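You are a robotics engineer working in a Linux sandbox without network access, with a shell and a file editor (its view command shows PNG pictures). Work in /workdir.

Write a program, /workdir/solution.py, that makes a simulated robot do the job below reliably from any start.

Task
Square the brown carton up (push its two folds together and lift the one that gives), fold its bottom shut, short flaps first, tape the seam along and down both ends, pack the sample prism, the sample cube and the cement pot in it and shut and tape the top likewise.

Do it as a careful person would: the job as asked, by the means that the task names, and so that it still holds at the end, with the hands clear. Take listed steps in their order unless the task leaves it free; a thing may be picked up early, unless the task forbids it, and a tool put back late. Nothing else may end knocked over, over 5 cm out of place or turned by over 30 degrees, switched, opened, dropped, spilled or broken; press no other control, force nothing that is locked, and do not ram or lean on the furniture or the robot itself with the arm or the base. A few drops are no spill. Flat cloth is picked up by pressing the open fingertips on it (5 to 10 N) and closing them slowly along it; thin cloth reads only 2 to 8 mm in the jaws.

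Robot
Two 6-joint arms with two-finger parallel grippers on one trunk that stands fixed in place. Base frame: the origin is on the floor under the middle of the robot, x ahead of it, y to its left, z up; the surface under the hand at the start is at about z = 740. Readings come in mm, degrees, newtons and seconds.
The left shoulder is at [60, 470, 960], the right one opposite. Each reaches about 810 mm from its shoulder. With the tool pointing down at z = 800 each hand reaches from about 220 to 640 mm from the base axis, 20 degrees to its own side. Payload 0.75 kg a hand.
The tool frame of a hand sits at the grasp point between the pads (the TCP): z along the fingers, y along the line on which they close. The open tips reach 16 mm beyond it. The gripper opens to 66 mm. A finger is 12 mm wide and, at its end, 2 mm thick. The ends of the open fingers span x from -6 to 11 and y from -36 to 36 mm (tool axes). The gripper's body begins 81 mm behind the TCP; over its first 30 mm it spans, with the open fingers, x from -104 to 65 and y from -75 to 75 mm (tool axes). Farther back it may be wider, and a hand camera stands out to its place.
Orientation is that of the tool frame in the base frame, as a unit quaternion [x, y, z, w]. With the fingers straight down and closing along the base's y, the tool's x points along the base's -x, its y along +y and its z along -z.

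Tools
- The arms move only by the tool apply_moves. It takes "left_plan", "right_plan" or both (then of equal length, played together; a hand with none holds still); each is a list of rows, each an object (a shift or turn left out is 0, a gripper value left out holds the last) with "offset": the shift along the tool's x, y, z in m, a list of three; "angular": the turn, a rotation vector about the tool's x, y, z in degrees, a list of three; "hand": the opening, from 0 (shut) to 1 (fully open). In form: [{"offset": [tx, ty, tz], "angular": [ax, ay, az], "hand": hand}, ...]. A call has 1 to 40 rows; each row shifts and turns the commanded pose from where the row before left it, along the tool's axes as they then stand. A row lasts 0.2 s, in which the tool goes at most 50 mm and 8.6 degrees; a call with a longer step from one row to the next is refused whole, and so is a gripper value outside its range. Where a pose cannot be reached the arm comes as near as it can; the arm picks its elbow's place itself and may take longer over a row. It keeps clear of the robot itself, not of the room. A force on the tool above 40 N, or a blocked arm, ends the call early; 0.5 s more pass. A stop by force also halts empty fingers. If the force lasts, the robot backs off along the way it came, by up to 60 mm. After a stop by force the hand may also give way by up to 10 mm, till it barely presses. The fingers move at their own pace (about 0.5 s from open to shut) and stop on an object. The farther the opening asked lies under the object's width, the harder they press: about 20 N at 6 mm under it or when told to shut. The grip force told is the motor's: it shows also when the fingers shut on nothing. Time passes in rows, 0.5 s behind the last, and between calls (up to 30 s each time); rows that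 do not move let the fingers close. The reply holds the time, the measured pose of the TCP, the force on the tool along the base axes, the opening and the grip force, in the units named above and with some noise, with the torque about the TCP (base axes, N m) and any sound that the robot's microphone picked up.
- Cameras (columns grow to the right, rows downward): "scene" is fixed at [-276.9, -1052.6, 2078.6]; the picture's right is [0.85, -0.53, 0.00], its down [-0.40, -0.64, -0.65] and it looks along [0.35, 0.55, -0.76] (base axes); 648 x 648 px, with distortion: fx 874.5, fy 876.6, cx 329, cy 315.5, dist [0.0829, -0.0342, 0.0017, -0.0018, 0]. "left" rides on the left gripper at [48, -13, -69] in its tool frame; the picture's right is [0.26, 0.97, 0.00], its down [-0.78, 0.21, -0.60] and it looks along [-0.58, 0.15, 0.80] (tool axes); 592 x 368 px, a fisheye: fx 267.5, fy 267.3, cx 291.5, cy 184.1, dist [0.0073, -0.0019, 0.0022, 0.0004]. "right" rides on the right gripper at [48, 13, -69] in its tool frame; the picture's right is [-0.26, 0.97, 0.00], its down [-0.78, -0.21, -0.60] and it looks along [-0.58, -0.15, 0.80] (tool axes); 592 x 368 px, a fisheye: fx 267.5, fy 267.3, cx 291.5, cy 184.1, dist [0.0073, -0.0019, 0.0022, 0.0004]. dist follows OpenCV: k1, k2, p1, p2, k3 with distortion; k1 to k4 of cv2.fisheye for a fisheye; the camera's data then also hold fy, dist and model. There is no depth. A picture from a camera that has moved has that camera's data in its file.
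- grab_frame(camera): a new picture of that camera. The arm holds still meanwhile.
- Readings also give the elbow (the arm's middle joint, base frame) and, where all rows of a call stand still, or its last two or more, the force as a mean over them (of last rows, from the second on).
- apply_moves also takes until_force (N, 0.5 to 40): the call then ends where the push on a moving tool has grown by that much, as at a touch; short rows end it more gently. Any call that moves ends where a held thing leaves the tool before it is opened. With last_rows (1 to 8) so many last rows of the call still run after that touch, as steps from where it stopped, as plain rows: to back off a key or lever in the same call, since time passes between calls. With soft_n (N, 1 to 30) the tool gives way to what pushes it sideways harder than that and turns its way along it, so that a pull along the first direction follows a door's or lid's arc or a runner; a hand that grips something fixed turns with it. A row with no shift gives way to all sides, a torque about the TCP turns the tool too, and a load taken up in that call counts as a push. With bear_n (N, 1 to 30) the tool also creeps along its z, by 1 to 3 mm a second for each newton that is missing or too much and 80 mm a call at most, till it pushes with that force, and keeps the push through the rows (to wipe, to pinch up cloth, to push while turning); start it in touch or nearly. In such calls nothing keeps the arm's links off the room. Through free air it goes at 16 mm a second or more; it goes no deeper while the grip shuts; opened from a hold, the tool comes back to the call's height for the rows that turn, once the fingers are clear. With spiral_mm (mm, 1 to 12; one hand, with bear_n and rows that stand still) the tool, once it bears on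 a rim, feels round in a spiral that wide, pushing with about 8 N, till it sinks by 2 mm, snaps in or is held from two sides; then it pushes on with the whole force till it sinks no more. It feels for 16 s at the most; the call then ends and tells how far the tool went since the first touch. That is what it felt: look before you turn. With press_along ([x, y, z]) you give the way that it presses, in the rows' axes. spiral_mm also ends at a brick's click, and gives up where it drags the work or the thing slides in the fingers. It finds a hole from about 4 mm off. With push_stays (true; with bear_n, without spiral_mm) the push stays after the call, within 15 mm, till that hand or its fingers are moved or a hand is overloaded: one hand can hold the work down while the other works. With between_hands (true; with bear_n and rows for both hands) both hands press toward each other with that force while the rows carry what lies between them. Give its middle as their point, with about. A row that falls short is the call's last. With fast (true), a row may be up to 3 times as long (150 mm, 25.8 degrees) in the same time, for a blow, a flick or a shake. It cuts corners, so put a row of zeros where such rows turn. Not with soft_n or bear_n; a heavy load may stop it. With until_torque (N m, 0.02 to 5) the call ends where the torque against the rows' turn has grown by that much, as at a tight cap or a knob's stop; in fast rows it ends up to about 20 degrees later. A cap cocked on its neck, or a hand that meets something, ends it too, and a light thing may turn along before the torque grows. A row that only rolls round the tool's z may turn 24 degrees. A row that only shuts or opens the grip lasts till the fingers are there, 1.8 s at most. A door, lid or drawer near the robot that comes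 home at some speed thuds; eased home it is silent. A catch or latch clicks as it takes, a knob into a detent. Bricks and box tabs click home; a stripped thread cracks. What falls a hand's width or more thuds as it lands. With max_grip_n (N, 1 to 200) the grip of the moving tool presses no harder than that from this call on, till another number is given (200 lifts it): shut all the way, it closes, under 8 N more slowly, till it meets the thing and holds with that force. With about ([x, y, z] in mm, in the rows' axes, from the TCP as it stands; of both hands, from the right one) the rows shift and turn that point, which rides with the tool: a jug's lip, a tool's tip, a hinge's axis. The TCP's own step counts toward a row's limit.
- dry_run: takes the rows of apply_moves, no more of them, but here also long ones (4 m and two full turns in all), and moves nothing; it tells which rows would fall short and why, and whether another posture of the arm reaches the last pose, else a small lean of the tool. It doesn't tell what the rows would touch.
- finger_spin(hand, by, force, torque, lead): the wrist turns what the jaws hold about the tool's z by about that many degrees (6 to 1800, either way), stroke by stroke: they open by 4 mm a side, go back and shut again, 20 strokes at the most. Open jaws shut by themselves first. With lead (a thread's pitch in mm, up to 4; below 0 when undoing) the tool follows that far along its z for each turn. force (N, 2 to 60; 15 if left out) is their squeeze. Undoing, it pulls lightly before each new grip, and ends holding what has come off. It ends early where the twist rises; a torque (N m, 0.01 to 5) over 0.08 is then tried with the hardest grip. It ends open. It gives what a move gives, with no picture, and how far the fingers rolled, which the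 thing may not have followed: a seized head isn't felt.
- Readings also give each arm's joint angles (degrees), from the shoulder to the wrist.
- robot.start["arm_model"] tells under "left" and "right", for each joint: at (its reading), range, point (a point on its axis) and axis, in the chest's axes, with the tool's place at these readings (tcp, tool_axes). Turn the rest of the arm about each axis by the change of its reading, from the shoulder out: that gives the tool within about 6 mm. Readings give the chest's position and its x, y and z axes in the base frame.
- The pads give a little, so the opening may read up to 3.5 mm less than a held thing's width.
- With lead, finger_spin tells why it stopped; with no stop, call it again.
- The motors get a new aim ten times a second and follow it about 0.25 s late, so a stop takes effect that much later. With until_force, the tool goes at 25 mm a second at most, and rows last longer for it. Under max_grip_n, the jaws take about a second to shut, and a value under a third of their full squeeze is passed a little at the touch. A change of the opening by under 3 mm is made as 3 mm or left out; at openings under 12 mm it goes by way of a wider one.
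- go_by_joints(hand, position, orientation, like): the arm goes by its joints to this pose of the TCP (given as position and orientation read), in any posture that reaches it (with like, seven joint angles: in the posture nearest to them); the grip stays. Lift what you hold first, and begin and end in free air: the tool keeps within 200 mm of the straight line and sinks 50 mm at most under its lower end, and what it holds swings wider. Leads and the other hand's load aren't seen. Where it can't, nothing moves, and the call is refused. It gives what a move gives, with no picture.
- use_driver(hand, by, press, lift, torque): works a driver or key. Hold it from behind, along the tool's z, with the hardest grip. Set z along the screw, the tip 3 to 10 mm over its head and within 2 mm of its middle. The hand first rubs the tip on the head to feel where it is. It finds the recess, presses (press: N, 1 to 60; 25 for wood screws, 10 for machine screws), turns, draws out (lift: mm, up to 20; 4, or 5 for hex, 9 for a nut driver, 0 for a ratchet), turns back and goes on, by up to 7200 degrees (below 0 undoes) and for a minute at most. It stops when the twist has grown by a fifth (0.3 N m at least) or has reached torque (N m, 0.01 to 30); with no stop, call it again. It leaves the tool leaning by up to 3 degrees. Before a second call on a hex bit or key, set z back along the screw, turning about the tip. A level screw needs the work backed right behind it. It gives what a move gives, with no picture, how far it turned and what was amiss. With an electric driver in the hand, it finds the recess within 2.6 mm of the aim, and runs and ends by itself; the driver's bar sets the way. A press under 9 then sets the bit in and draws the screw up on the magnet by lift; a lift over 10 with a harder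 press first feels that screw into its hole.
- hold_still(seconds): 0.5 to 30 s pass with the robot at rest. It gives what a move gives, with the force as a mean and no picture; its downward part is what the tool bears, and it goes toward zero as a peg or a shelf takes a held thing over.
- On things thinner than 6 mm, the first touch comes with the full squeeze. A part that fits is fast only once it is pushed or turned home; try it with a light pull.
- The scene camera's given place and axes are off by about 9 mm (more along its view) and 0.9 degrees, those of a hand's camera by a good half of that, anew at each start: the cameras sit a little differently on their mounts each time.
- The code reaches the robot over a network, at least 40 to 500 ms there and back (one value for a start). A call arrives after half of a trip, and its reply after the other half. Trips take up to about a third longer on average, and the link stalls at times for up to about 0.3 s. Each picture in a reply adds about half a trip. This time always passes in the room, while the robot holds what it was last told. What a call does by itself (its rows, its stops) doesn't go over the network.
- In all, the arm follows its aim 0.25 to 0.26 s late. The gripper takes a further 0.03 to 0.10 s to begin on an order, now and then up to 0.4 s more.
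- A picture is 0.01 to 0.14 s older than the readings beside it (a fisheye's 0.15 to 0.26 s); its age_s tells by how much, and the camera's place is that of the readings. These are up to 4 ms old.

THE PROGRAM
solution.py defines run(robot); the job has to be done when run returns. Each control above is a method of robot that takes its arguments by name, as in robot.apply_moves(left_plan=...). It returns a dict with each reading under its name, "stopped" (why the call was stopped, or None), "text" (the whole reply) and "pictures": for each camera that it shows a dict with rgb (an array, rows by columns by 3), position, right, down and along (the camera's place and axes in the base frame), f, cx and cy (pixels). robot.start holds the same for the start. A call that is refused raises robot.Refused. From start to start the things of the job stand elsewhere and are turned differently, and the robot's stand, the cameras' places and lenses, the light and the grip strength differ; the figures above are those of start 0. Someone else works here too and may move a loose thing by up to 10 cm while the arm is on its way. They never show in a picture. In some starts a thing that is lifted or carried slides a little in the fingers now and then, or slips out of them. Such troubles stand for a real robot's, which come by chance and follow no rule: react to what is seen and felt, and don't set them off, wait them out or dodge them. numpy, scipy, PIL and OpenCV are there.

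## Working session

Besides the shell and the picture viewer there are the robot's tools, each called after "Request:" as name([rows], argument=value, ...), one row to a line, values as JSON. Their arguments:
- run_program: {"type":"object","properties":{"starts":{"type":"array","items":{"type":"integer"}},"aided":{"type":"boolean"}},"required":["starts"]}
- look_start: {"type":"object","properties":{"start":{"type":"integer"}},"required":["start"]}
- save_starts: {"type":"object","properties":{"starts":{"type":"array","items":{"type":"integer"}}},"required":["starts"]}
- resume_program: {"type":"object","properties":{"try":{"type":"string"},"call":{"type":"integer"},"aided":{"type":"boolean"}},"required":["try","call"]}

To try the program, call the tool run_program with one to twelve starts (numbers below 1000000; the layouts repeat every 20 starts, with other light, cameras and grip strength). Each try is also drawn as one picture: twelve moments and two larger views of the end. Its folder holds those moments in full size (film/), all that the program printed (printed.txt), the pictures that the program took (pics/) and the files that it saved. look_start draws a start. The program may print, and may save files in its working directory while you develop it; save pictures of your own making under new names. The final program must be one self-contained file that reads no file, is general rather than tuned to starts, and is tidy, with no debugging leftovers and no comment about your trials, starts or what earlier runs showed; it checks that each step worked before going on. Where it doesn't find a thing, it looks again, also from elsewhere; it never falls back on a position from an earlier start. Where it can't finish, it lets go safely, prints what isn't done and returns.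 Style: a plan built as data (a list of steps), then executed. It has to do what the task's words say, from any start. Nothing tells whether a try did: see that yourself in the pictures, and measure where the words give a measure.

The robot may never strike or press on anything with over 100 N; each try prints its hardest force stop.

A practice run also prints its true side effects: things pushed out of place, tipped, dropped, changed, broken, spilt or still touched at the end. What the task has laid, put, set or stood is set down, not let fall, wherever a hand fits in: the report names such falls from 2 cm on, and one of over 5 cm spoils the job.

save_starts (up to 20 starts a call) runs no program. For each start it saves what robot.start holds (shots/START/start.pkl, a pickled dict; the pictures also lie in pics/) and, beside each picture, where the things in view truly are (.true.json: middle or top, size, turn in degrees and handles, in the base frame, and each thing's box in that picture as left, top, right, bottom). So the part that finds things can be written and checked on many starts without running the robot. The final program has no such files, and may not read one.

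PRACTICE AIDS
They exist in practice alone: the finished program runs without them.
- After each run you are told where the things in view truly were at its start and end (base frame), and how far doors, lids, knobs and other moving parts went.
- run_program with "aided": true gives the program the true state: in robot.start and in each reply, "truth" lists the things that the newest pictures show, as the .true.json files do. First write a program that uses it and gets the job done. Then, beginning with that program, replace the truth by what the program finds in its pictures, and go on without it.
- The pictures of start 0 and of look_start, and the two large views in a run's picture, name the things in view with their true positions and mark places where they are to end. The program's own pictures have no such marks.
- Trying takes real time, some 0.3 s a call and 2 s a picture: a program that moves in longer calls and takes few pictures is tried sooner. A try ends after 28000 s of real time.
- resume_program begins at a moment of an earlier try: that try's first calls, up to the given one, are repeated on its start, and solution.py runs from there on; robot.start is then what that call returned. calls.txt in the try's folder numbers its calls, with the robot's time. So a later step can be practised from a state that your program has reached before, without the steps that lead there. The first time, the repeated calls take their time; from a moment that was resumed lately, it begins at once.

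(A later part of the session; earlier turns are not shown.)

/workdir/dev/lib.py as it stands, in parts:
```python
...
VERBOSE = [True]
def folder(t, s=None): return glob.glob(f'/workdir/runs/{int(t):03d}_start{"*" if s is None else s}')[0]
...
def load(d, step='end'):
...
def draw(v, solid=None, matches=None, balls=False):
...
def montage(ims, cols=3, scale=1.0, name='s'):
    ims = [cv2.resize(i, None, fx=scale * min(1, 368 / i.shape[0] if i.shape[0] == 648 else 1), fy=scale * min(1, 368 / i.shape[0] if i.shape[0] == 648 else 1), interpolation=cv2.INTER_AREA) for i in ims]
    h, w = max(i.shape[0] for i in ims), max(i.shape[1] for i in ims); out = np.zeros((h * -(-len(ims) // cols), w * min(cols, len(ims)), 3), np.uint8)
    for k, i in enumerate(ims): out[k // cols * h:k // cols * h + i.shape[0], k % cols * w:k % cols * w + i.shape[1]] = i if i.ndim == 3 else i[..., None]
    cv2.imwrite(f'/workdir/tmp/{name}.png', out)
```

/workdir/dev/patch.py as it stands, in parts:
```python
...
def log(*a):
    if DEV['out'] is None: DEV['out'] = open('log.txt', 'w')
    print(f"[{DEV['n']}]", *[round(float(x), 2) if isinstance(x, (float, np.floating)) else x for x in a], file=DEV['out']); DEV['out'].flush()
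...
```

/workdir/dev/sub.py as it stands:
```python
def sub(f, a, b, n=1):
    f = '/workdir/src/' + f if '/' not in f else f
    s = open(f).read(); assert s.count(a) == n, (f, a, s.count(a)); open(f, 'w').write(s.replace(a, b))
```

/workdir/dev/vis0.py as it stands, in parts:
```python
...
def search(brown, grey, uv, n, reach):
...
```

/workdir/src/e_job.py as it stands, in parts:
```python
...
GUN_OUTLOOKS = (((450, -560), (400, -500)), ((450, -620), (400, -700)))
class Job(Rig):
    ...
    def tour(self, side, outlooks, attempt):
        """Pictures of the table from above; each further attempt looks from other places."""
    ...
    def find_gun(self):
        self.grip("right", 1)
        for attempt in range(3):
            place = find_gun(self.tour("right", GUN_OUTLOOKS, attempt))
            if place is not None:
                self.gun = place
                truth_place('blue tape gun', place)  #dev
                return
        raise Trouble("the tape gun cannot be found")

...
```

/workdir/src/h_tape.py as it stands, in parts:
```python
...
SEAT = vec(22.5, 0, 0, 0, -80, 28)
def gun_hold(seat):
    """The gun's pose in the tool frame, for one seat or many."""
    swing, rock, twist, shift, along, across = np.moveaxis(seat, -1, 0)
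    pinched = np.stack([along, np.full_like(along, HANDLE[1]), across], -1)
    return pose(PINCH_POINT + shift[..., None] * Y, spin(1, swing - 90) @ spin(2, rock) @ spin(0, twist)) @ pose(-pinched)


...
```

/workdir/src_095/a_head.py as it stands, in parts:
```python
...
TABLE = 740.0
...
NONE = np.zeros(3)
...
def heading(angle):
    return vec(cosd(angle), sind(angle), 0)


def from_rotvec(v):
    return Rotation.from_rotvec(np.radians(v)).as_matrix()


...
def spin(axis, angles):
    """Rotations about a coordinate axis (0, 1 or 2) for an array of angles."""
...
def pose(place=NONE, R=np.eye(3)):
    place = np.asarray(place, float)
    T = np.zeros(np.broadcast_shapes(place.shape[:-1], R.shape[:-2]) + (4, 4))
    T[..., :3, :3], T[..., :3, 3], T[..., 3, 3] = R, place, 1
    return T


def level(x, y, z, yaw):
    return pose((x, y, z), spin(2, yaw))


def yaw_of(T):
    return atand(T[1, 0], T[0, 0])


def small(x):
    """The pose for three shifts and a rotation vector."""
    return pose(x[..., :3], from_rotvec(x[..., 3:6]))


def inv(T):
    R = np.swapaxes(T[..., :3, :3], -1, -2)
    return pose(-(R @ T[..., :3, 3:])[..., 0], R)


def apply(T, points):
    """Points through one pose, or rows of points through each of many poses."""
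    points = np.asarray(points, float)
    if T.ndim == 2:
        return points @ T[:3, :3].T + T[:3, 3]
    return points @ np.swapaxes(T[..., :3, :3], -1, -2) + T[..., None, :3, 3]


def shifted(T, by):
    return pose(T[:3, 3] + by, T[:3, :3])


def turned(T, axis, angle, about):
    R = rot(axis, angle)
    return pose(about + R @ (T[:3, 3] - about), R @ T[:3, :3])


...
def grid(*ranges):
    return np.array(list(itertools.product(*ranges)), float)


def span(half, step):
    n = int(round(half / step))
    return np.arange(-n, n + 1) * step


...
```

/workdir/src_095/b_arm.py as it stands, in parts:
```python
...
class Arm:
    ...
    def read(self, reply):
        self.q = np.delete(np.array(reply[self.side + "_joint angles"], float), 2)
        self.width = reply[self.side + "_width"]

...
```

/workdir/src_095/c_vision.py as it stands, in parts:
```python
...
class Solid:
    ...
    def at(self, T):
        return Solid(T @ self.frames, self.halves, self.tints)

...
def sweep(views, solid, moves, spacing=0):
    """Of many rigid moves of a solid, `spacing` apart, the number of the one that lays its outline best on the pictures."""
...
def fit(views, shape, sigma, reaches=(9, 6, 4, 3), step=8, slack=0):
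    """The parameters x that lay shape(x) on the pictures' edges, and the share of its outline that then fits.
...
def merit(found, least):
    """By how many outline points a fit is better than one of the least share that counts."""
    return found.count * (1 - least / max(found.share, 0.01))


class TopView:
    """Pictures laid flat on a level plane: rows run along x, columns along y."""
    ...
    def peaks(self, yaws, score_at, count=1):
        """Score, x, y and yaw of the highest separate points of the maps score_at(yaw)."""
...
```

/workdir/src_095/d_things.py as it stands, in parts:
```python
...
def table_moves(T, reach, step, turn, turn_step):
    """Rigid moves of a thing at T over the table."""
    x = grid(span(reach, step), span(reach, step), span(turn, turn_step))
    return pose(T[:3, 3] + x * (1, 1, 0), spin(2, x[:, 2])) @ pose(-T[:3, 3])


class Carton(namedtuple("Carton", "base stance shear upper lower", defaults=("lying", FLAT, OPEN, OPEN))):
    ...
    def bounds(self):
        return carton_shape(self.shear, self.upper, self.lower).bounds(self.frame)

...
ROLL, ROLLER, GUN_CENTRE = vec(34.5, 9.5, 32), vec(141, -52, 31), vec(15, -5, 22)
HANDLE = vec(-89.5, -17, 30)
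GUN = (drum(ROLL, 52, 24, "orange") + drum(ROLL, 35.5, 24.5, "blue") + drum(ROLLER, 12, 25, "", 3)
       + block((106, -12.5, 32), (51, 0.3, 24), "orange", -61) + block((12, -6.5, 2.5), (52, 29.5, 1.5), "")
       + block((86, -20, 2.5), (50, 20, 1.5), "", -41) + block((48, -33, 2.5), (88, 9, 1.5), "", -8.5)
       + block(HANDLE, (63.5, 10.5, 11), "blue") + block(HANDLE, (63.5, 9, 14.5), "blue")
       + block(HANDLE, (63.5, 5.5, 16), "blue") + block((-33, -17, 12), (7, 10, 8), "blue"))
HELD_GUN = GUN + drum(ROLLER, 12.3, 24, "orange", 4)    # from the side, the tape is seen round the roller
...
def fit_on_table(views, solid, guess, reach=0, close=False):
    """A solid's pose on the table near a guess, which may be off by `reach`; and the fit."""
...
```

```bash
cd /workdir; n=$(grep -n "===== take gun" runs/102_start25/log.txt | head -1 | cut -d: -f1); tail -n +$n runs/102_start25/log.txt | grep -vE "=====|raised|let go" | W=190 dev/c | head -24; sed -n 99,215p src/d_things.py
```

```text
[522] handy [True True] [48.5 52.9]
[527] seen blue tape gun [439.6 -537.1] 8.8 (296,0.8) | true [441,-536,769] yaw 9 tilt 0
[534] gun width 21.8
[537] ! {stopped: stopped in row 8 (right hand): the held thing left the tool; the commanded pose is now the measured one}
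[538] renew left [342.3 -136.0 938.0] [0 0 -13] [0.9,-7.3,5.1]
[539] renewed left [342.8 -135.8 938.1] [0.6,0.1,14.9]
[539] TROUBLE stopped in row 8 (right hand): the held thing left the tool
[550] gun [430.0 -487.0 796] -7.0 [0.0 0 -1] 174 0.6 [-49,-107,59,-9,-137,-63,-138,-57,-25,-91]
[550] on 85
[550] seen blue tape gun [430.0 -487.0] -7.0 None | true [432,-487,767] yaw -7 tilt 176
[550] handy [False False] [69.3 50.7]
[562] gun [441.4 -541.1 796] -7.3 [0.0 0 -1] 202 0.7 [-85,-100,77,-12,-85,-64,-118,-154,-93,-139]
[562] on 77
[562] seen blue tape gun [441.4 -541.1] -7.3 None | true [443,-541,767] yaw -8 tilt 176
[562] handy [False False] [80.7 50.5]
[573] gun [440.9 -540.9 796] -7.1 [0.0 0 -1] 195 0.6 [-91,-99,67,-31,-76,-130,-129,-128,-94,-145]
[573] on 80
[573] seen blue tape gun [440.9 -540.9] -7.1 None | true [443,-541,767] yaw -8 tilt 176
[573] handy [False False] [80.0 50.6]
[584] gun [441.9 -541.3 796] -7.1 [0.0 0 -1] 204 0.7 [-81,-97,75,-22,-68,-138,-127,-113,-93,-149]
[584] on 80
[584] seen blue tape gun [441.9 -541.3] -7.1 None | true [444,-541,767] yaw -7 tilt 176
[584] handy [False False] [81.0 50.6]
[595] gun [442.3 -541.7 796] -7.2 [0.0 0 -1] 205 0.7 [-170,-100,79,-24,-147,-146,-136,-112,-93,-148]
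    log('sheet score', score)  #dev
    if score < 0.25:
        raise Trouble("the flat carton is not to be seen")
    return level(x, y, TABLE, yaw) @ pose(-HALF_WIDE * X)


# A good's frame stands on the table under its middle; the hand closes along its y.
Good = namedtuple("Good", "name half weight solid")
PRISM = Good("sample prism", vec(80, 20, 20), 5.5, block((0, 0, 20), (80, 20, 20), "grey"))
CUBE = Good("sample cube", vec(25, 25, 25), 2.7, block((0, 0, 25), (25, 25, 25), "grey"))
POT = Good("cement pot", vec(27, 27, 23), 1.0, drum((0, 0, 43), 26.2, 2.9, "red") + drum((0, 0, 19), 25.5, 19, "", 4))
GOODS = (POT, PRISM, CUBE)

# The tape gun's frame is on the table under its middle as it lies, x from the handle to the roller.
ROLL, ROLLER, GUN_CENTRE = vec(34.5, 9.5, 32), vec(141, -52, 31), vec(15, -5, 22)
HANDLE = vec(-89.5, -17, 30)
GUN = (drum(ROLL, 52, 24, "orange") + drum(ROLL, 35.5, 24.5, "blue") + drum(ROLLER, 12, 25, "", 3)
       + block((106, -12.5, 32), (51, 0.3, 24), "orange", -61) + block((12, -6.5, 2.5), (52, 29.5, 1.5), "")
       + block((86, -20, 2.5), (50, 20, 1.5), "", -41) + block((48, -33, 2.5), (88, 9, 1.5), "", -8.5)
       + block(HANDLE, (63.5, 10.5, 11), "blue") + block(HANDLE, (63.5, 9, 14.5), "blue")
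       + block(HANDLE, (63.5, 5.5, 16), "blue") + block((-33, -17, 12), (7, 10, 8), "blue"))
HELD_GUN = GUN + drum(ROLLER, 12.3, 24, "orange", 4)    # from the side, the tape is seen round the roller
# How it can rest on the table: face up, face down, on either edge, and on its head.
GUN_RESTS = [pose(height * Z, spin(1, -slope) @ spin(0, roll)) for height, slope, roll in
             ((0, 0, 0), (56, 3.7, 180), (46, 7, 90), (48.5, 21, -90), (85, -49, -90))]
GUN_BALLS = np.array([(*ROLL, 58), (*ROLLER, 28), (100, -25, 30, 34), (-60, -17, 30, 20), (-100, -17, 30, 20),
                      (-138, -17, 30, 20)])


def fit_on_table(views, solid, guess, reach=0, close=False):
    """A solid's pose on the table near a guess, which may be off by `reach`; and the fit."""
    if reach:
        moves = table_moves(guess, reach, reach / 7, 10, 2.5)
        guess = moves[sweep(views, solid.at(guess), moves, reach / 7)] @ guess
    reaches, step, slack = ((5, 3, 2), 4, 1) if close else ((7, 4, 3), 6, 0)
    found = fit(views, lambda x: solid.at(nudged(guess, x)), (8, 8, 8), reaches, step, slack)
    return nudged(guess, found.x), found


def good_candidates(views, good, plane):
    """Poses at which the pictures show something like a good's top."""
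    top = TABLE + 2 * good.half[2]
    if good is POT:
        red = plane.votes(views, "red", top, 0.08)
        found = plane.peaks([0], lambda yaw: plane.respond(
            red, yaw, 45, lambda u, v: contrast(np.hypot(u, v) < 25, np.hypot(u, v) < 42)), 2)
    else:
        grey = np.clip(plane.median(views, "grey", top), -0.1, 0.16)
        a, b = good.half[:2]

        def edge(normal, half, other):
            def weigh(u, v):
                depth, along = half - (u, v, -u, -v)[normal], (v, u)[normal % 2]
                strip = (np.abs(along) < other - 2) & (np.abs(depth) < 9)
                return contrast(strip & (depth > 2), strip & (depth < -2))
            return weigh

        def score_at(yaw):
            sides = [plane.respond(grey, yaw, a + 20, edge(k, *((a, b), (b, a))[k % 2])) for k in range(4)]
            return np.minimum(np.array(sides), 0.03).sum(0) + np.min(sides, 0)

        found = plane.peaks(range(0, 180 if a > b else 90, 5), score_at, 4)
    return [level(x, y, TABLE, yaw) for _, x, y, yaw in found]


def find_good(views, good, plane, others=()):
    """A good's pose on the table, or None; `others` are (good, pose) of those known to lie elsewhere."""
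    best, place = 0.5, None
    for guess in good_candidates(views, good, plane):
        T, found = fit_on_table(views, good.solid, guess)
        log('   candidate', good.name, T[:2, 3], yaw_of(T), found.count, found.share)  #dev
        apart = all(box_distance(P, other.half, T[:3, 3]) > good.half[1] - 6 for other, P in others)
        if apart and found.count >= 14 and found.share > best:
            best, place = found.share, T
    return place


def find_gun(views):
    """The pose of the tape gun on the table, found by its blue handle and its roll; or None."""
    plane = TopView((100, 800), (-950, 200), 5)
    votes = lru_cache(None)(lambda tint, z: plane.votes(views, tint, z, {"blue": 0.12, "orange": 0.06}[tint]))
    marks = [("blue", HANDLE + along * X) for along in span(50, 20)] + [("orange", ROLL + 44 * heading(a)) for a in (0, 90, 270)]
    fits = []
    for rest in GUN_RESTS:
        def score_at(yaw):
            points = [(tint, apply(level(0, 0, TABLE, yaw) @ rest, mark)) for tint, mark in marks]
            return sum(np.roll(votes(tint, round(p[2], -1)), np.rint(-p[:2] / plane.cell).astype(int), (0, 1)) for tint, p in points)

        _, x, y, yaw = plane.peaks(range(0, 360, 6), score_at)[0]
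        guess = level(x, y, TABLE, yaw) @ rest
        fits += [fit_on_table(views, GUN, turned(guess, Z, turn, apply(guess, HANDLE)), 28) for turn in (0, 180)]
    place, found = max(fits, key=lambda pair: merit(pair[1], 0.45))
    log('   gun', place[:3, 3], yaw_of(place), place[2, :3], found.count, found.share, [int(merit(f, 0.45)) for T, f in fits])  #dev
    on_roll = sum((GUN.tints[match.box] == "orange").sum() for match in found.matches)
    log('    on roll', on_roll)  #dev
    return place if merit(found, 0.45) > 30 and on_roll > 0.2 * found.count else None


def find_table_edges(views):
    """The least x and the greatest y of the table top, where its colour ends."""
    plane = TopView((180, 640), (-120, 560), 4)
    warmth, light = (plane.median(views, name, TABLE) for name in ("brown", "grey"))
    across = np.median(warmth[plane.xs > 300], 0)
    fall = across[:-4] - across[4:]
    left = plane.ys[2:-2][np.argmax(fall * (plane.ys[2:-2] > 150))] if fall.max() > 0.012 else plane.ys[-1]
    strip = (plane.ys > 0) & (plane.ys < left - 20)
    change = np.median((np.abs(warmth[3:] - warmth[:-3]) * 3 + np.abs(light[3:] - light[:-3]))[:, strip], 1)
    edges = plane.xs[1:-2][(change > 0.06) & (plane.xs[1:-2] < 330)]
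    log('   table', fall.max(), change.max())  #dev
    return (edges.max() if len(edges) else plane.xs[0]), left


class Calibration:
    """Finds the errors of arms and cameras, and the flat carton's pose, from sights of its outline."""

    def __init__(self, rig, sheet):
        self.rig, self.guess, self.sheet, self.sights = rig, sheet, sheet, []
```

```bash
cd /workdir; grep -nE -B3 -A3 "left the tool;" runs/102_start24/log.txt | W=170 dev/c; grep -E -B2 "left the tool;" runs/102_start39/log.txt | W=170 dev/c;  grep -E "seen blue" runs/102_start39/log.txt | W=170 dev/c; ls runs/102_start24/pics | tail -8; for d in runs/09[23]_start* runs/102*; do echo -n "$(basename $d | cut -c10-): "; grep -A12 "gun width" $d/log.txt | grep -oE "true pivot.*grip \[[^]]*\]" | sed -E 's/.*grip \[ *(\S+) +\S+ +(\S+) *\]/\1,\2/' | awk -F, 'NR==1||NR==12{printf "%d,%d ",$1,$2}'; done; echo
```

```text
232-[652] (135.5,4,-50,-3.2,0,-6.3,-5) sw 19.3/20.4 rk -6.4 at [137 -1 3] pitch -50 true [135 -6 7] [r,snap] [249,-125,881] yaw -90 90 89
233-[656] hold pivot 18.1 inplane -6.3 twist -0.4 grip [-89.0 -16.9 30.1] roller [71.3 -60.1 225.8] (109,0.8) w 22.7 | true pivot 19.9 inplane -5.9 twist 0 grip [-84.4 -1
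234-[656] (135.5,4,-57,-3.2,0,-6.3,-5) sw 18.1/19.9 rk -6.3 at [139 5 3] pitch -57 true [139 -4 8] [r,snap] [249,-125,881] yaw -90 90 89
235:[657] ! {stopped: stopped in row 8 (right hand): the held thing left the tool; the commanded pose is now the measured one,heard: thud}
236-[658] renew left [274.8 -104.7 939.5] [0 -0 -14] [0.1,2.5,0.3]
237-[659] renewed left [275.1 -104.8 939.5] [0.4,-3.3,16.7]
238-[659] TROUBLE stopped in row 8 (right hand): the held thing left the tool
[986] hold pivot 25.4 inplane -0.5 twist 0.1 grip [-81.3 -17.2 27.3] roller [94.0 -36.5 214.0] (149,0.7) w 21.6 | true pivot 24.9 inplane 0.1 twist 0 grip [-81.0 -16.0 25
[986] ===== tape top clock 1425 cpu 123
[987] ! {stopped: stopped in row 21 (right hand): the held thing left the tool; the commanded pose is now the measured one,heard: thud}
--
[1044] hold pivot 24.2 inplane -0.5 twist 0.2 grip [-81.7 -17.2 29.8] roller [91.9 -36.5 215.4] (159,0.7) w 21.6 | true pivot 23.4 inplane -0.2 twist 0 grip [-81.7 -16.4 
[1044] ===== tape top clock 1554 cpu 150
[1045] ! {stopped: stopped in row 8 (right hand): the held thing left the tool; the commanded pose is now the measured one,heard: thud}
--
[1064] seen blue tape gun [407.6 -612.2] -53.6 (65,0.9) | true [410,-613,767] yaw -54 tilt 176
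[1071] gun width 22.1
[1072] ! {stopped: stopped in row 8 (right hand): the held thing left the tool; the commanded pose is now the measured one}
[136] seen blue tape gun [426.2 -656.9] 5.2 None | true [426,-657,769] yaw 5 tilt 0
[534] seen blue tape gun [426.3 -656.8] 4.7 (145,0.8) | true [426,-657,769] yaw 5 tilt 0
[727] seen blue tape gun [422.7 -663.0] 4.0 (177,0.8) | true [423,-663,769] yaw 4 tilt 0
[972] seen blue tape gun [422.8 -663.4] 3.7 (139,0.8) | true [423,-663,769] yaw 4 tilt 0
[1000] seen blue tape gun [301.9 -365.8] -72.8 None | true [333,-355,789] yaw -72
[1011] seen blue tape gun [234.8 -385.4] -84.3 None | true [237,-382,769] yaw -85 tilt 0
[1023] seen blue tape gun [302.4 -467.4] -84.5 None | true [305,-465,769] yaw -85 tilt 0
[1029] seen blue tape gun [303.1 -466.7] -84.7 (240,0.7) | true [305,-465,769] yaw -85 tilt 0
[1059] seen blue tape gun [407.8 -613.3] -53.7 None | true [410,-613,767] yaw -54 tilt 176
[1064] seen blue tape gun [407.6 -612.2] -53.6 (65,0.9) | true [410,-613,767] yaw -54 tilt 176
[1085] seen blue tape gun [423.2 -614.2] -53.6 None | true [426,-615,767] yaw -54 tilt 176
[1090] seen blue tape gun [423.2 -613.4] -53.5 (68,0.9) | true [426,-615,767] yaw -54 tilt 176
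[1280] seen blue tape gun [426.8 -659.4] 4.0 (166,0.8) | true [427,-660,769] yaw 4 tilt 0
846_right.json
846_right.png
847_scene.json
847_scene.png
850_right.json
850_right.png
853_right.json
853_right.png
0: -84,25 -84,24 1: -79,27 -81,21 10: -75,36 -78,30 2: -82,27 -77,20 7: -78,34 -83,32 8: -82,27 -82,29 11: -81,23 -80,26 13: -81,26 -78,21 14: -81,32 -82,27 15: -75,38 -86,33 16: -83,28 -80,29 17: -78,35 -86,33 18: -81,30 -79,26 19: 23: -80,25 -77,29 24: -79,31 25: 26: -82,26 -88,29 28: 23,302 -83,27 29: -81,31 -80,33 32: -80,24 35: -75,38 38: -84,22 -80,26 39: -79,27 -84,26 
```

View /workdir/runs/102_start24/film.png

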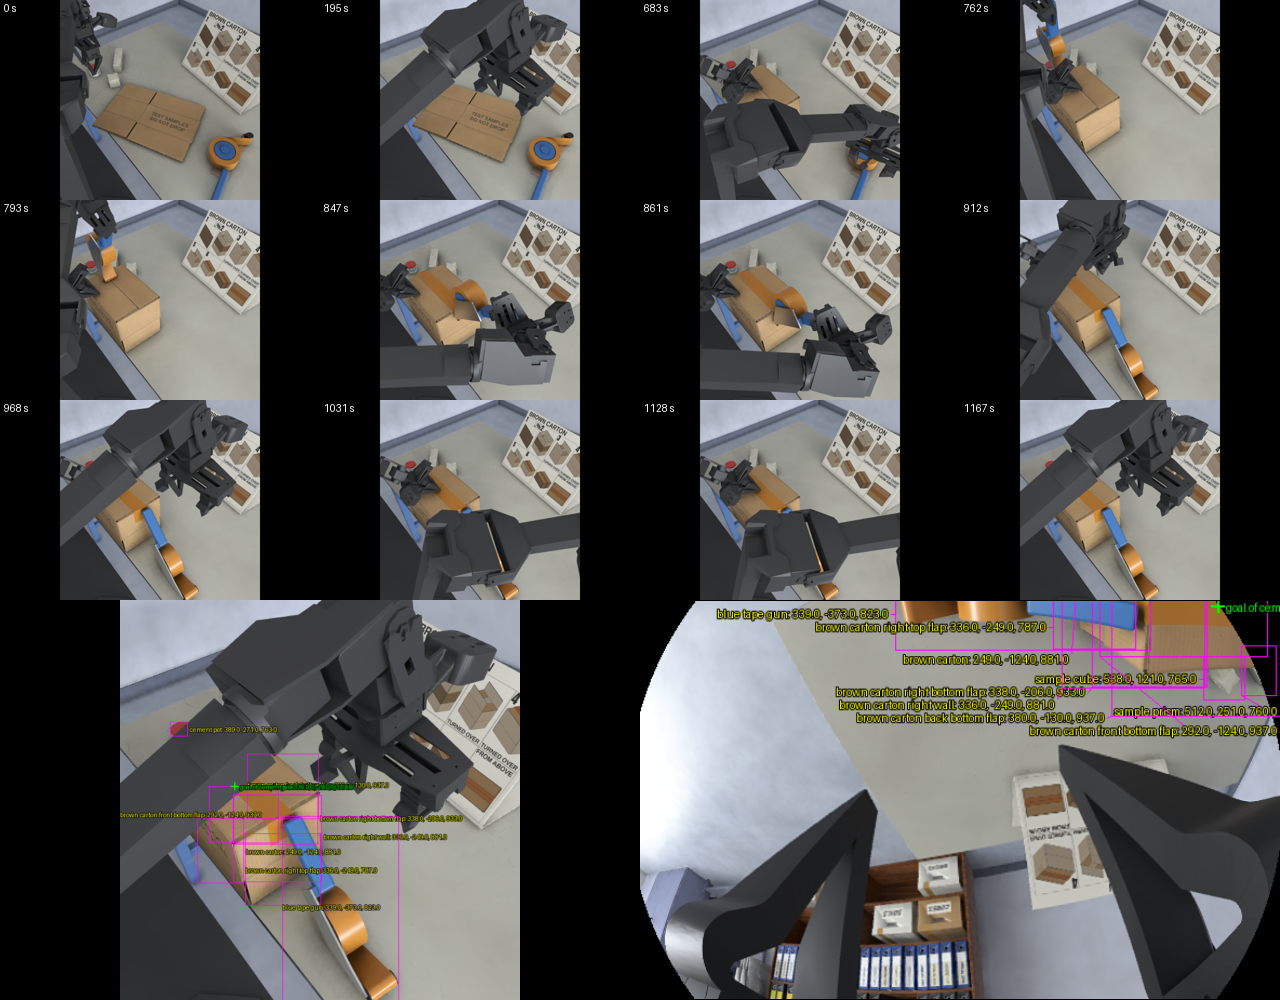

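```bash
cd /workdir; cat > tmp/sl.py <<'E'
import glob,re
for d in sorted(glob.glob('runs/0[789]*_start*')+glob.glob('runs/1*_start*')):
    try: L=open(d+'/log.txt').read().splitlines()
    except: continue
    step='';prev=''
    for i,l in enumerate(L):
        if '=====' in l: step=l.split('===== ')[1].split(' clock')[0]
        if re.search(r'TROUBLE.*(left the tool|has left the hand)',l):
            before=[x for x in L[:i] if re.search(r'  roll |gun width|=====|held |aside',x)][-1]
            before=re.sub(r' +',' ',before)[:42]
            after=[x for x in L[i:] if re.search(r'  seen |end clock',x)][0]
            print(d[5:],step,'|',re.search(r'row \d+|has left',l).group(0),'|',before,'|',re.sub(r' +',' ',after.split('true')[-1])[:52])
E
python3 tmp/sl.py | dev/c; ls -d runs/0[789]*_start* runs/1*_start* | wc -l
```

```text
079_start4 make room | row 7 | [191] ! {stopped: stopped in row 7 (lef | [192] end clock 289 cpu 31
75Traceback (most recent call last):
  File "/workdir/tmp/sl.py", line 11, in <module>
    after=[x for x in L[i:] if re.search(r'  seen |end clock',x)][0]
          ~~~~~~~~~~~~~~~~~~~~~~~~~~~~~~~~~~~~~~~~~~~~~~~~~~~~~~~^^^
IndexError: list index out of range
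```

```bash
cd /workdir; sed -i "s/after=\[x for x in L\[i:\] if re.search(r'  seen |end clock',x)\]\[0\]/after=([x for x in L[i:] if re.search(r'  seen |end clock',x)]+[''])[0]/; s/for x in L\[:i\] if re.search(r'  roll |gun width|=====|held |aside',x)/for x in L[:i] if re.search(r'  roll |gun width|=====|  held |aside',x)/" tmp/sl.py; python3 tmp/sl.py | dev/c
```

```text
079_start4 make room | row 7 | [176] aside sample cube [540 120] -36.1 | [192] end clock 289 cpu 31
083_start12 make room | row 8 | [199] aside cement pot [520 130] -36.4 | Traceback (most recent call last):
  File "/workdir/tmp/sl.py", line 7, in <module>
    if '=====' in l: step=l.split('===== ')[1].split(' clock')[0]
                          ~~~~~~~~~~~~~~~~~^^^
IndexError: list index out of range
```

```bash
cd /workdir; sed -i "s/if '=====' in l:/if '===== ' in l:/" tmp/sl.py; python3 tmp/sl.py | dev/c
```

```text
079_start4 make room | row 7 | [176] aside sample cube [540 120] -36.1 | [192] end clock 289 cpu 31
083_start12 make room | row 8 | [199] aside cement pot [520 130] -36.4 | 
083_start9 take gun | row 5 | [398] gun width 21.9 | [499] end clock 866 cpu 67
088_start12 make room | row 8 | [180] aside cement pot [520 130] -36.4 | [321,-24,765] yaw -131 tilt 0
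088_start12 shut bottom | row 15 | [666] ===== shut bottom clock 865 cpu 74 | [819] end clock 1166 cpu 211
088_start3 tape bottom | row 14 | [846] ===== tape bottom clock 1135 cpu 101 | [251,-420,769] yaw -91 tilt 0
088_start4 pack cube | row 6 | [684] ===== pack cube clock 1017 cpu 78 | [532,115,765] yaw 53 tilt 0
091_start3 make room | row 5 | [204] ===== make room clock 282 cpu 45 | [461,149,760] yaw -36 tilt 0
093_start15 make room | row 6 | [145] ===== make room clock 219 cpu 38 | [458,190,760] yaw -2 tilt 0
093_start15 take gun again | row 29 | [946] gun width 21.8 | [423,-569,767] yaw -40 tilt 176
093_start15 take gun again | row 14 | [971] gun width 22.4 | [415,-532,767] yaw -41 tilt 176
093_start17 pack cube | row 6 | [657] ===== pack cube clock 1027 cpu 107 | [474,141,765] yaw -131 tilt 0
093_start17 take gun again | row 9 | [882] gun width 21.9 | [533,-578,769] yaw 16 tilt 0
093_start18 take gun | row 7 | [457] gun width 22 | [493,-636,769] yaw 29 tilt 0 OLD1
094_start18 take gun | row 8 | [459] gun width 22 | [490,-625,769] yaw 26 tilt 0 OLD1
095_start15 tape top | has left | [1275] ===== tape top clock 0 cpu 1 | [1408] end clock 2058 cpu 94
102_start24 tape bottom | row 8 | [656] (135.5,4,-57,-3.2,0,-6.3,| [820] end clock 1167 cpu 219
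102_start25 take gun | row 8 | [534] gun width 21.8 | [432,-487,767] yaw -7 tilt 176
102_start28 make room | row 9 | [205] aside sample cube [410 260] -30.9 | [520,192,765] yaw -142 tilt 180
102_start35 take gun | row 12 | [428] gun width 22 | [477,-587,769] yaw -6 tilt 0 OLD1
102_start39 tape top | row 21 | [986] ===== tape top clock 1425 cpu 123 | [333,-355,789] yaw -72
102_start39 tape top | row 8 | [1044] ===== tape top clock 1554 cpu 150 | [410,-613,767] yaw -54 tilt 176
102_start39 take gun again | row 8 | [1071] gun width 22.1 | [426,-615,767] yaw -54 tilt 176
```

```bash
cd /workdir; grep -n "^def \|^class " src/a_head.py | cut -c1-110; sed -n '/^class Solid/,/^def block/p' src/c_vision.py | grep -E "def |\"\"\"|self\.[a-z]+(,| =)" | cut -c1-150; sed -n '/^def sweep/,$p' src/c_vision.py
```

```text
21:class Trouble(Exception):
27:def vec(*values):
31:def norm(v):
35:def unit(v):
40:def sind(angle):
44:def cosd(angle):
48:def atand(y, x):
52:def wrap(angle, period=360):
56:def heading(angle):
60:def from_rotvec(v):
64:def rotvec(T):
68:def rot(axis, angle):
72:def spin(axis, angles):
82:def pose(place=NONE, R=np.eye(3)):
89:def level(x, y, z, yaw):
93:def yaw_of(T):
97:def small(x):
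102:def inv(T):
107:def apply(T, points):
115:def shifted(T, by):
119:def turned(T, axis, angle, about):
124:def blend(A, B, t):
128:def gap(A, B):
133:def grid(*ranges):
137:def span(half, step):
142:def box_distance(T, half, points):
148:def robust_fit(residuals, x, sigma, scale, rounds=3):
    """A thing's shape as tinted boxes."""
    def __init__(self, frames, halves, tints):
        self.frames, self.halves, self.tints = np.array(frames), np.array(halves, float), np.array(tints)
    def __add__(self, other):
        return Solid([*self.frames, *other.frames], [*self.halves, *other.halves], [*self.tints, *other.tints])
    def at(self, T):
        return Solid(T @ self.frames, self.halves, self.tints)
    def bounds(self, T):
        """The box round this solid when it is at T."""
    def points(self, box, local):
    def edge_points(self, step):
        """Points along the boxes' edges: each one's box, its place there (from -1 to 1) and its edge's axis."""
    def cast(self, origin, rays):
        """Distance to, and number of, the first box that each ray meets."""
def block(centre, half, tint, yaw=0):
def sweep(views, solid, moves, spacing=0):
    """Of many rigid moves of a solid, `spacing` apart, the number of the one that lays its outline best on the pictures."""
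    score = np.zeros(len(moves))
    for view in views:
        width = max(3.5, 0.8 * spacing * view.focal[0] / norm(solid.frames[:, :3, 3].mean(0) - view.T[:3, 3]))
        line = outline_in(view, solid)
        line = pick(line, slice(None, None, 1 + len(line.box) // 90))
        uv = view.project(apply(moves, solid.points(line.box, line.local)))
        score += np.clip(steps_across(view, solid, line, uv, width), -0.05, 0.13).sum(1)
    return np.argmax(score)


Fit = namedtuple("Fit", "x share count matches")


def fit(views, shape, sigma, reaches=(9, 6, 4, 3), step=8, slack=0):
    """The parameters x that lay shape(x) on the pictures' edges, and the share of its outline that then fits.

    In close pictures, `slack` millimetres count as one pixel."""
    x, sigma = np.zeros(len(sigma)), np.asarray(sigma, float)
    centres = shape(x).frames[:, :3, 3]
    scales = [np.clip(slack * view.focal[0] / np.percentile(norm(centres - view.T[:3, 3]), 25), 1, 3) for view in views]

    def misses(x):
        solid = shape(x)
        return np.concatenate([((view.project(solid.points(m.box, m.local)) - m.uv) * m.normal).sum(1) / scale
                               for view, m, scale in zip(views, matches, scales)])

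    for reach in reaches:
        matches, sought = zip(*(match_edges(view, shape(x), round(reach * scale), step) for view, scale in zip(views, scales)))
        x = robust_fit(misses, x, sigma, max(1.0, reach / 3))
    count = int((np.abs(misses(x)) < 1.6).sum())
    return Fit(x, count / max(sum(sought), 1), count, matches)


def merit(found, least):
    """By how many outline points a fit is better than one of the least share that counts."""
    return found.count * (1 - least / max(found.share, 0.01))


class TopView:
    """Pictures laid flat on a level plane: rows run along x, columns along y."""

    def __init__(self, x_range, y_range, cell):
        self.cell, self.xs, self.ys = cell, np.arange(*x_range, cell), np.arange(*y_range, cell)

    def lay(self, view, name, z):
        """A tint on the plane at height z, and where the view really shows that plane."""
        points = np.stack(np.meshgrid(self.xs, self.ys, [z], indexing="ij"), -1)[:, :, 0]
        uv = view.project(points)
        coarse = view.sees(points[::3, ::3]).repeat(3, 0).repeat(3, 1)[:len(self.xs), :len(self.ys)]
        return view.sample(name, uv), coarse & view.framed(uv) & (view.sample("light", uv) > 0.25)

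    def votes(self, views, name, z, threshold):
        """From -1 to 1: how surely the plane at z has a tint above a threshold."""
        total, weight = 0, 0
        for view in views:
            tint, shown = self.lay(view, name, z)
            total, weight = total + shown * np.clip((tint - threshold) / 0.04, -1, 1), weight + shown
        return (total / (weight + 0.5)).astype(np.float32)

    def median(self, views, name, z):
        """A tint on the plane at z, less each view's own median, as most views show it; 0 where none does."""
        layers = [np.ma.array(tint, mask=~shown) for tint, shown in (self.lay(view, name, z) for view in views)]
        return np.ma.median(np.ma.array([layer - np.ma.median(layer) for layer in layers]), 0).filled(0).astype(np.float32)

    def kernel(self, yaw, size, weigh):
        """weigh(u, v) on cells round the middle, in axes turned by yaw."""
        x, y = np.meshgrid(span(size, self.cell), span(size, self.cell), indexing="ij")
        return weigh(x * cosd(yaw) + y * sind(yaw), y * cosd(yaw) - x * sind(yaw)).astype(np.float32)

    def respond(self, image, yaw, size, weigh):
        return cv2.filter2D(image, -1, self.kernel(yaw, size, weigh), borderType=cv2.BORDER_CONSTANT)

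    def peaks(self, yaws, score_at, count=1):
        """Score, x, y and yaw of the highest separate points of the maps score_at(yaw)."""
        scores = np.array([score_at(yaw) for yaw in yaws])
        top, found = scores.max(0), []
        for _ in range(count):
            i, j = np.unravel_index(np.argmax(top), top.shape)
            found.append((float(top[i, j]), self.xs[i], self.ys[j], yaws[np.argmax(scores[:, i, j])]))
            top[np.hypot(self.xs[:, None] - self.xs[i], self.ys - self.ys[j]) < 30] = -np.inf
        return found


def rectangle(u, v, half_u, half_v):
    return (np.abs(u) <= half_u) & (np.abs(v) <= half_v)


def contrast(inside, around):
    """A kernel that gives 1 where all inside votes yes and all around votes no."""
    around = around & ~inside
    return 0.5 * inside / inside.sum() - 0.5 * around / around.sum()
```

```bash
cd /workdir; sed -n 97,101p src/a_head.py; sed -n '/def bounds/,/def edge_points/p' src/c_vision.py; cat > tmp/e.py <<'E'
exec(open('dev/sub.py').read())
s=open('src/d_things.py').read()
a=s.index('def find_gun(views):'); b=s.index('def find_table_edges')
s=s[:a]+'''def leaning(slope, roll):
    """The gun's pose with its lowest point on the table, its handle raised by a slope."""
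    T = pose(NONE, spin(1, slope) @ spin(0, roll))
    middle, half = GUN.at(T).bounds(np.eye(4))
    return shifted(T, (half[2] - middle[2, 3]) * Z)


def lies_level(place):
    """Whether the gun rests on the table alone."""
    return any(np.abs((place[2] - rest[2] - (0, 0, 0, TABLE)) / (0.1, 0.2, 0.2, 10)).max() < 1 for rest in GUN_RESTS)


def find_gun(views, fallen):
    """The tape gun's pose, found by its blue handle and its roll; or None. One that has fallen may lean on something."""
    plane = TopView((100, 800), (-950, 200), 5)
    votes = lru_cache(None)(lambda tint, z: plane.votes(views, tint, z, {"blue": 0.12, "orange": 0.06}[tint]))
    marks = [("blue", HANDLE + along * X) for along in span(50, 20)] + [("orange", ROLL + 44 * heading(a)) for a in (0, 90, 270)]

    def likeliest(rest):
        def score_at(yaw):
            points = [(tint, apply(level(0, 0, TABLE, yaw) @ rest, mark)) for tint, mark in marks]
            return sum(np.roll(votes(tint, round(p[2], -1)), np.rint(-p[:2] / plane.cell).astype(int), (0, 1)) for tint, p in points)

        score, x, y, yaw = plane.peaks(range(0, 360, 6), score_at)[0]
        return score, level(x, y, TABLE, yaw) @ rest

    def fit_freely(guess):
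        moves = pose(apply(guess, HANDLE)) @ pose(NONE, from_rotvec(np.outer(span(24, 8), guess[:3, 0]))) @ pose(-apply(guess, HANDLE))
        moves = (table_moves(guess, 12, 4, 4, 4)[:, None] @ moves).reshape(-1, 4, 4)
        guess = moves[sweep(views, GUN.at(guess), moves, 4)] @ guess
        found = fit(views, lambda x: GUN.at(guess @ small(x)), (8, 8, 8, 8, 6, 6), (9, 7, 5, 4, 3), 6)
        return guess @ small(found.x), found

    fits = [fit_on_table(views, GUN, turned(guess, Z, turn, apply(guess, HANDLE)), 28)
            for _, guess in map(likeliest, GUN_RESTS) for turn in (0, 180)]
    place, found = max(fits, key=lambda pair: merit(pair[1], 0.45))
    log('   gun', place[:3, 3], yaw_of(place), place[2, :3], found.count, found.share, [int(merit(f, 0.45)) for T, f in fits])  #dev
    if fallen:
        leans = [max((likeliest(leaning(slope, roll)) for slope in (-40, -25, 12, 22, 32, 42, 54)), key=lambda pair: pair[0])[1]
                 for roll in range(0, 360, 45)]
        fits = [fit_freely(guess) for guess in leans]
        log('    leaning', [(int(merit(f, 0.45)), int(-90 * T[2, 0] / 1.5)) for T, f in fits])  #dev
        place, found = max([(place, found)] + [pair for pair in fits if not lies_level(pair[0])],
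                           key=lambda pair: merit(pair[1], 0.45) * (1.3 if pair[0] is place else 1))
    on_roll = sum((GUN.tints[match.box] == "orange").sum() for match in found.matches)
    log('    on roll', on_roll, found.count, found.share)  #dev
    return place if merit(found, 0.45) > 30 and on_roll > 0.2 * found.count else None


'''+s[b:]
open('src/d_things.py','w').write(s)
sub('e_job.py','find_gun(self.tour("right", GUN_OUTLOOKS, attempt))','find_gun(self.tour("right", GUN_OUTLOOKS, attempt), fallen=self.gun_home is not None)')
E
python3 tmp/e.py; cat > dev/gf.py <<'E'
exec(open('/workdir/dev/lib.py').read())
import sys,re,time
VERBOSE[0]=len(sys.argv)>2
def tours(d):
    job,V=load(d); L=open(d+'/log.txt').read()
    ns=[int(n) for n in re.findall(r'^\[(\d+)\]    gun \[',L,re.M)]
    for n in ns:
        vs=[v for v in V if v.n<=n]; k=max(i for i,v in enumerate(vs) if v.camera=='scene')
        yield n,vs[k:]
ims=[]
for spec in sys.argv[1].split(','):
    t,s,*which=spec.split(':'); T=list(tours(folder(t,s)))
    for i in map(int,which):
        n,vs=T[i]; t0=time.time(); P=find_gun(vs,True); tr=vs[-1].truth.get('blue tape gun') or vs[0].truth.get('blue tape gun')
        print(t,s,i,n,len(vs),None if P is None else (apply(P,(0,0,29)).round(),round(yaw_of(P)),P[2,:3].round(2),lies_level(P),apply(P,HANDLE).round()),'| true',tr and (tr['centre'],tr.get('yaw'),tr.get('handles')),round(time.time()-t0))
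        ims+=[draw(v,None if P is None else GUN.at(P)) for v in vs[:2]]
montage(ims,4,0.6)
E
python3 dev/gf.py 102:24:1:2:3,95:15:0:1,102:39:1:3 v 2>&1 | dev/c
```

```text
def small(x):
    """The pose for three shifts and a rotation vector."""
    return pose(x[..., :3], from_rotvec(x[..., 3:6]))


    def bounds(self, T):
        """The box round this solid when it is at T."""
        reach = (np.abs(self.frames[:, :3, :3]) @ self.halves[..., None])[..., 0]
        low, high = (self.frames[:, :3, 3] - reach).min(0), (self.frames[:, :3, 3] + reach).max(0)
        return T @ pose((low + high) / 2), (high - low) / 2

    def points(self, box, local):
        return np.einsum("nij,nj->ni", self.frames[box, :3, :3], local * self.halves[box]) + self.frames[box, :3, 3]

    def edge_points(self, step):
 gun [356.9 -119.9 786] 104.3 [0.1 0.9 0] 19 0.1 [-70,-95,-48,-58,-44,-89,-86,-57,-47,-127]
 leaning [(-67,36),(-25,22),(-56,5),(-24,47),(-42,18),(-39,33),(-2,38),(9,34)]
 on 144 183 0.4
102 24 1 689 3 None | true ([339,-372,823],-97,[[348,-308,893]]) 20
 gun [315.8 -218.8 786] -118.5 [0.1 0.9 0] 20 0.4 [-21,-45,-6,-37,-49,0,-3,-43,-6,-25]
 leaning [(-23,8),(-13,-32),(-25,-30),(-3,-49),(-43,-36),(-18,-37),(-12,-32),(-24,-39)]
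 on 0 20 0.4
102 24 2 696 3 None | true ([339,-372,823],-97,[[348,-308,893]]) 17
 gun [196.4 153.9 786] 92.4 [0.1 0.9 0] 41 0.2 [-52,-88,-30,-50,-23,-44,-49,-41,-24,-73]
 leaning [(-1,-40),(23,23),(0,22),(12,22),(0,32),(11,20),(90,35),(-34,51)]
 on 129 217 0.7
102 24 3 703 3 (array([339.,-376.,823]),-98,array([-0.6 ,-0.8 ,-0.0]),False,array([349.,-315.,890])) | true ([339,-372,823],-97,[[348,-308,893]]) 17
 gun [92.4 -274.3 786] 116.0 [0.1 0.9 0] 18 0.4 [-26,-8,-17,-1,-72,0,-55,-10,-37,-49]
 leaning [(81,24),(-39,23),(-36,52),(0,16),(-40,24),(-28,31),(-29,22),(88,24)]
 on 138 219 0.7
95 15 0 1292 3 (array([254.,-448.,803]),-48,array([-0.4 ,-0.3,0.8]),False,array([190.,-399.,846])) | true ([434,-569,966],-6,[[410,-584,1057]]) 18
 gun [77.9 -580.4 740] -159.0 [0 0 1] 18 0.5 [-40,2,-15,-4,-35,-5,-45,-7,-86,-72]
 leaning [(21,23),(-12,21),(-8,21),(-32,-24),(-29,31),(-34,22),(-30,15),(39,23)]
 on 71 126 0.6
95 15 1 1299 3 (array([254.,-440.,810]),-50,array([-0.4 ,-0.3,0.8]),False,array([191.,-390.,852])) | true ([434,-569,966],-6,[[410,-584,1057]]) 18
 gun [301.9 -365.8 788.5] -72.8 [0.3 -0.9 0] 105 0.9 [-76,-47,-39,-9,-31,-4,54,-42,-72,-67]
 leaning [(-28,-25),(-12,-30),(-45,10),(-35,-20),(-25,51),(61,-21),(53,-21),(20,-28)]
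 on 57 105 0.9
102 39 1 1000 3 (array([330.,-357.,788]),-73,array([0.3,-0.9,0]),True,array([304.,-271.,772])) | true ([333,-355,789],-72,[[304,-266,772]]) 17
 gun [302.4 -467.4 740] -84.5 [0 0 1] 377 0.8 [172,-43,-14,-46,-67,-45,-79,-43,-111,-112]
 leaning [(173,0),(-81,-39),(-65,-37),(-83,-40),(-49,-38),(-8,-40),(-41,-25),(-3,-15)]
 on 263 377 0.8
102 39 3 1023 3 (array([302.,-467.,769]),-85,array([0.,0.,1]),True,array([277.,-380.,770])) | true ([305,-465,769],-85,[[279,-373,769]]) 21
```

View /workdir/tmp/s.png

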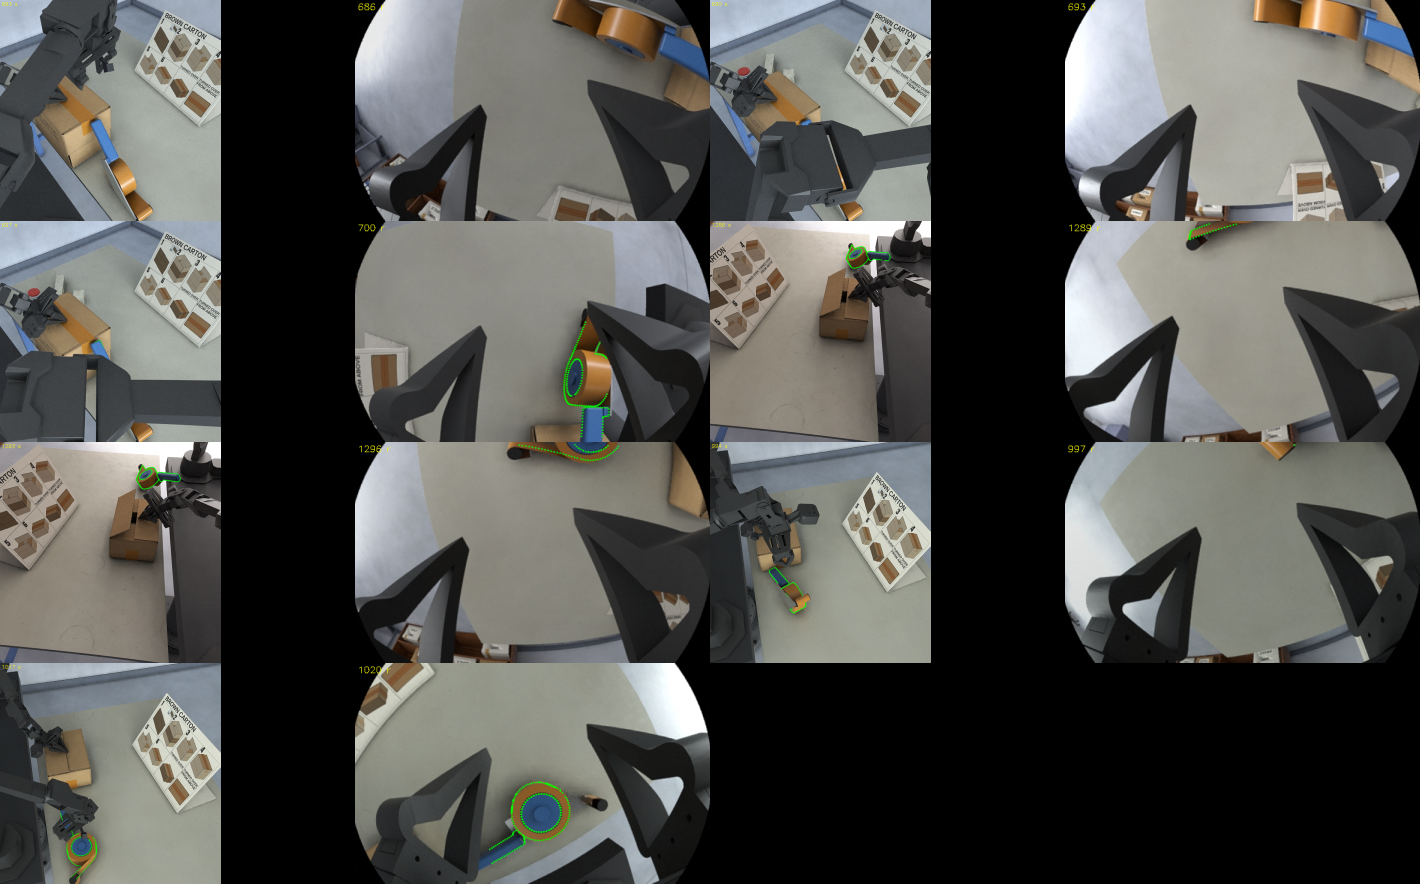

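```bash
cd /workdir; sed -n '/def settle/,/def rooms/p' src/b_arm.py; cat > tmp/g.py <<'E'
exec(open('dev/lib.py').read())
import time
job,V=load(folder(102,35))
ims=[]
for n in (462,497):
    vs=[v for v in V if n-1<=v.n<=n]; tool=vs[0].tools['right']
    for across in ((0,),span(10,5)):
        t0=time.time()
        seats=SEAT + grid(span(16, 2), span(7, 1.4), (0,), (0,), span(20, 4), across)
        middle = tool @ gun_hold(seats.mean(0))
        seat = seats[sweep(vs, HELD_GUN.at(middle), tool @ gun_hold(seats) @ inv(middle), 1.5)]
        found = fit(vs, lambda x: HELD_GUN.at(tool @ gun_hold(seat + x)), (4, 4, 0.3, 0.5, 4, 2), step=4, slack=1)
        print(n,[v.camera for v in vs],seat,seat+found.x,found.count,round(found.share,2),round(time.time()-t0,1))
    ims+=[draw(v,HELD_GUN.at(tool @ gun_hold(seat + found.x))) for v in vs]
montage(ims[:2],2,1)
E
python3 tmp/g.py | dev/c; grep -E "agreement" runs/102_start35/log.txt runs/093_start15/log.txt runs/102_start29/log.txt | W=330 dev/c
```

```text
    def settle(self, side, T, push=NONE, axes=(1, 1, 1)):
        """Brings a hand in free air onto a pose by its readings; gives the trim that this took."""
        trim = NONE
        for _ in range(4):
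            self.move(speed=8, rest=2, **{side: (shifted(T, trim), push)})
            miss = (T[:3, 3] - self.arms[side].tool()[:3, 3]) * axes
            if norm(miss) < 0.8 or norm(miss) > 12:
                break
            trim = trim + 0.8 * miss
        return trim

    def feel(self, side, T, push=NONE):
        """Lowers a hand in small steps onto what it should meet at pose T; gives by how much higher it meets it."""
        arm, lags = self.arms[side], []
        for above in range(10, -11, -2):
            self.move(speed=12, rest=2, **{side: (shifted(T, above * Z), push)})
            lags.append(arm.tool()[2, 3] - arm.goal[2, 3])
            if lags[-1] - min(lags) > 3:
                break
        log('  feel', side, np.round(lags, 1), arm.tool()[2, 3] - T[2, 3])  #dev
        return arm.tool()[2, 3] - T[2, 3]

    def grip(self, side, opening, force=200):
        arm = self.arms[side]
        self.play({side: [(arm.aim, arm.push)] * (6 if force < 200 else 3)}, {side: opening}, max_grip_n=force)
        return arm.width

    def rooms(self, side, q, ignore=()):
462 [right,scene] [22.5 0 0 0 -76 28] [19.5 -0.2 -0.2 -0.6 -73.5 30.9] 77 0.3 1.4
462 [right,scene] [20.5 0 0 0 -72 33] [17.5 -0.1 -0.2 0.0 -73.4 34.4] 71 0.3 1.7
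497 [right,scene] [22.5 0 0 0 -76 28] [20.1 -0.3 -0.0 -0.5 -73.0 31.2] 94 0.3 1
497 [right,scene] [20.5 0 0 0 -72 33] [18.8 -0.4 0.0 0.2 -73.0 33.7] 88 0.3 1.4
runs/102_start35/log.txt:[115] agreement 0.9 1 24 errors [-0.5 1.0 -1.0 1.4 0.0 -2.0 1.4 3.3 -1.8 -0.5 -0.3 0.0 0.2 -4.5 0.9 -0.2 -0.1 0.1] [-0.0 0.0 0.0 1.8 -2.6 4.6 -0.4 -3.2 -0.2 0.2 -0.3 -0 3.3 4.1 -7.9 0.1 0.1 0.2] [5.4 1.6 2.4 -0.2 -0.6 1.0 8.4 10.2 -1.0]
runs/093_start15/log.txt:[116] agreement 0.9 1 24 errors [-0.5 0.7 -0.7 1.4 0.0 -2.4 1.4 2.4 -2.6 -0.4 -0.3 0.0 0.6 -3.8 -3.1 -0.2 -0.6 0.1] [-0.0 0.0 0.0 1.7 -2.6 4.0 -1.4 -3.0 1.9 0.2 -0.2 -0 -5.0 5.5 8.5 -0.5 -0.4 0.2] [1.2 2.3 1.8 -0.4 -0.3 -1.1 18.3 35.3 -3.8]
runs/102_start29/log.txt:[113] agreement 0.9 0.9 24 errors [-0.1 -0 -0.5 -0.1 0.4 1.9 0.9 2.2 -0.7 -0.3 0.6 -0 2.4 2.6 -2.0 -0.0 -0.2 -0.1] [0.0 0.1 -0.0 0.9 -1.7 1.1 -1.9 -2 0.5 0.1 -0.1 0.0 9.4 4.0 -5.5 -0.1 -0.8 0.0] [5.4 -0 2.6 0.5 -1.1 0.3 -2.3 14.6 -1.0]
```

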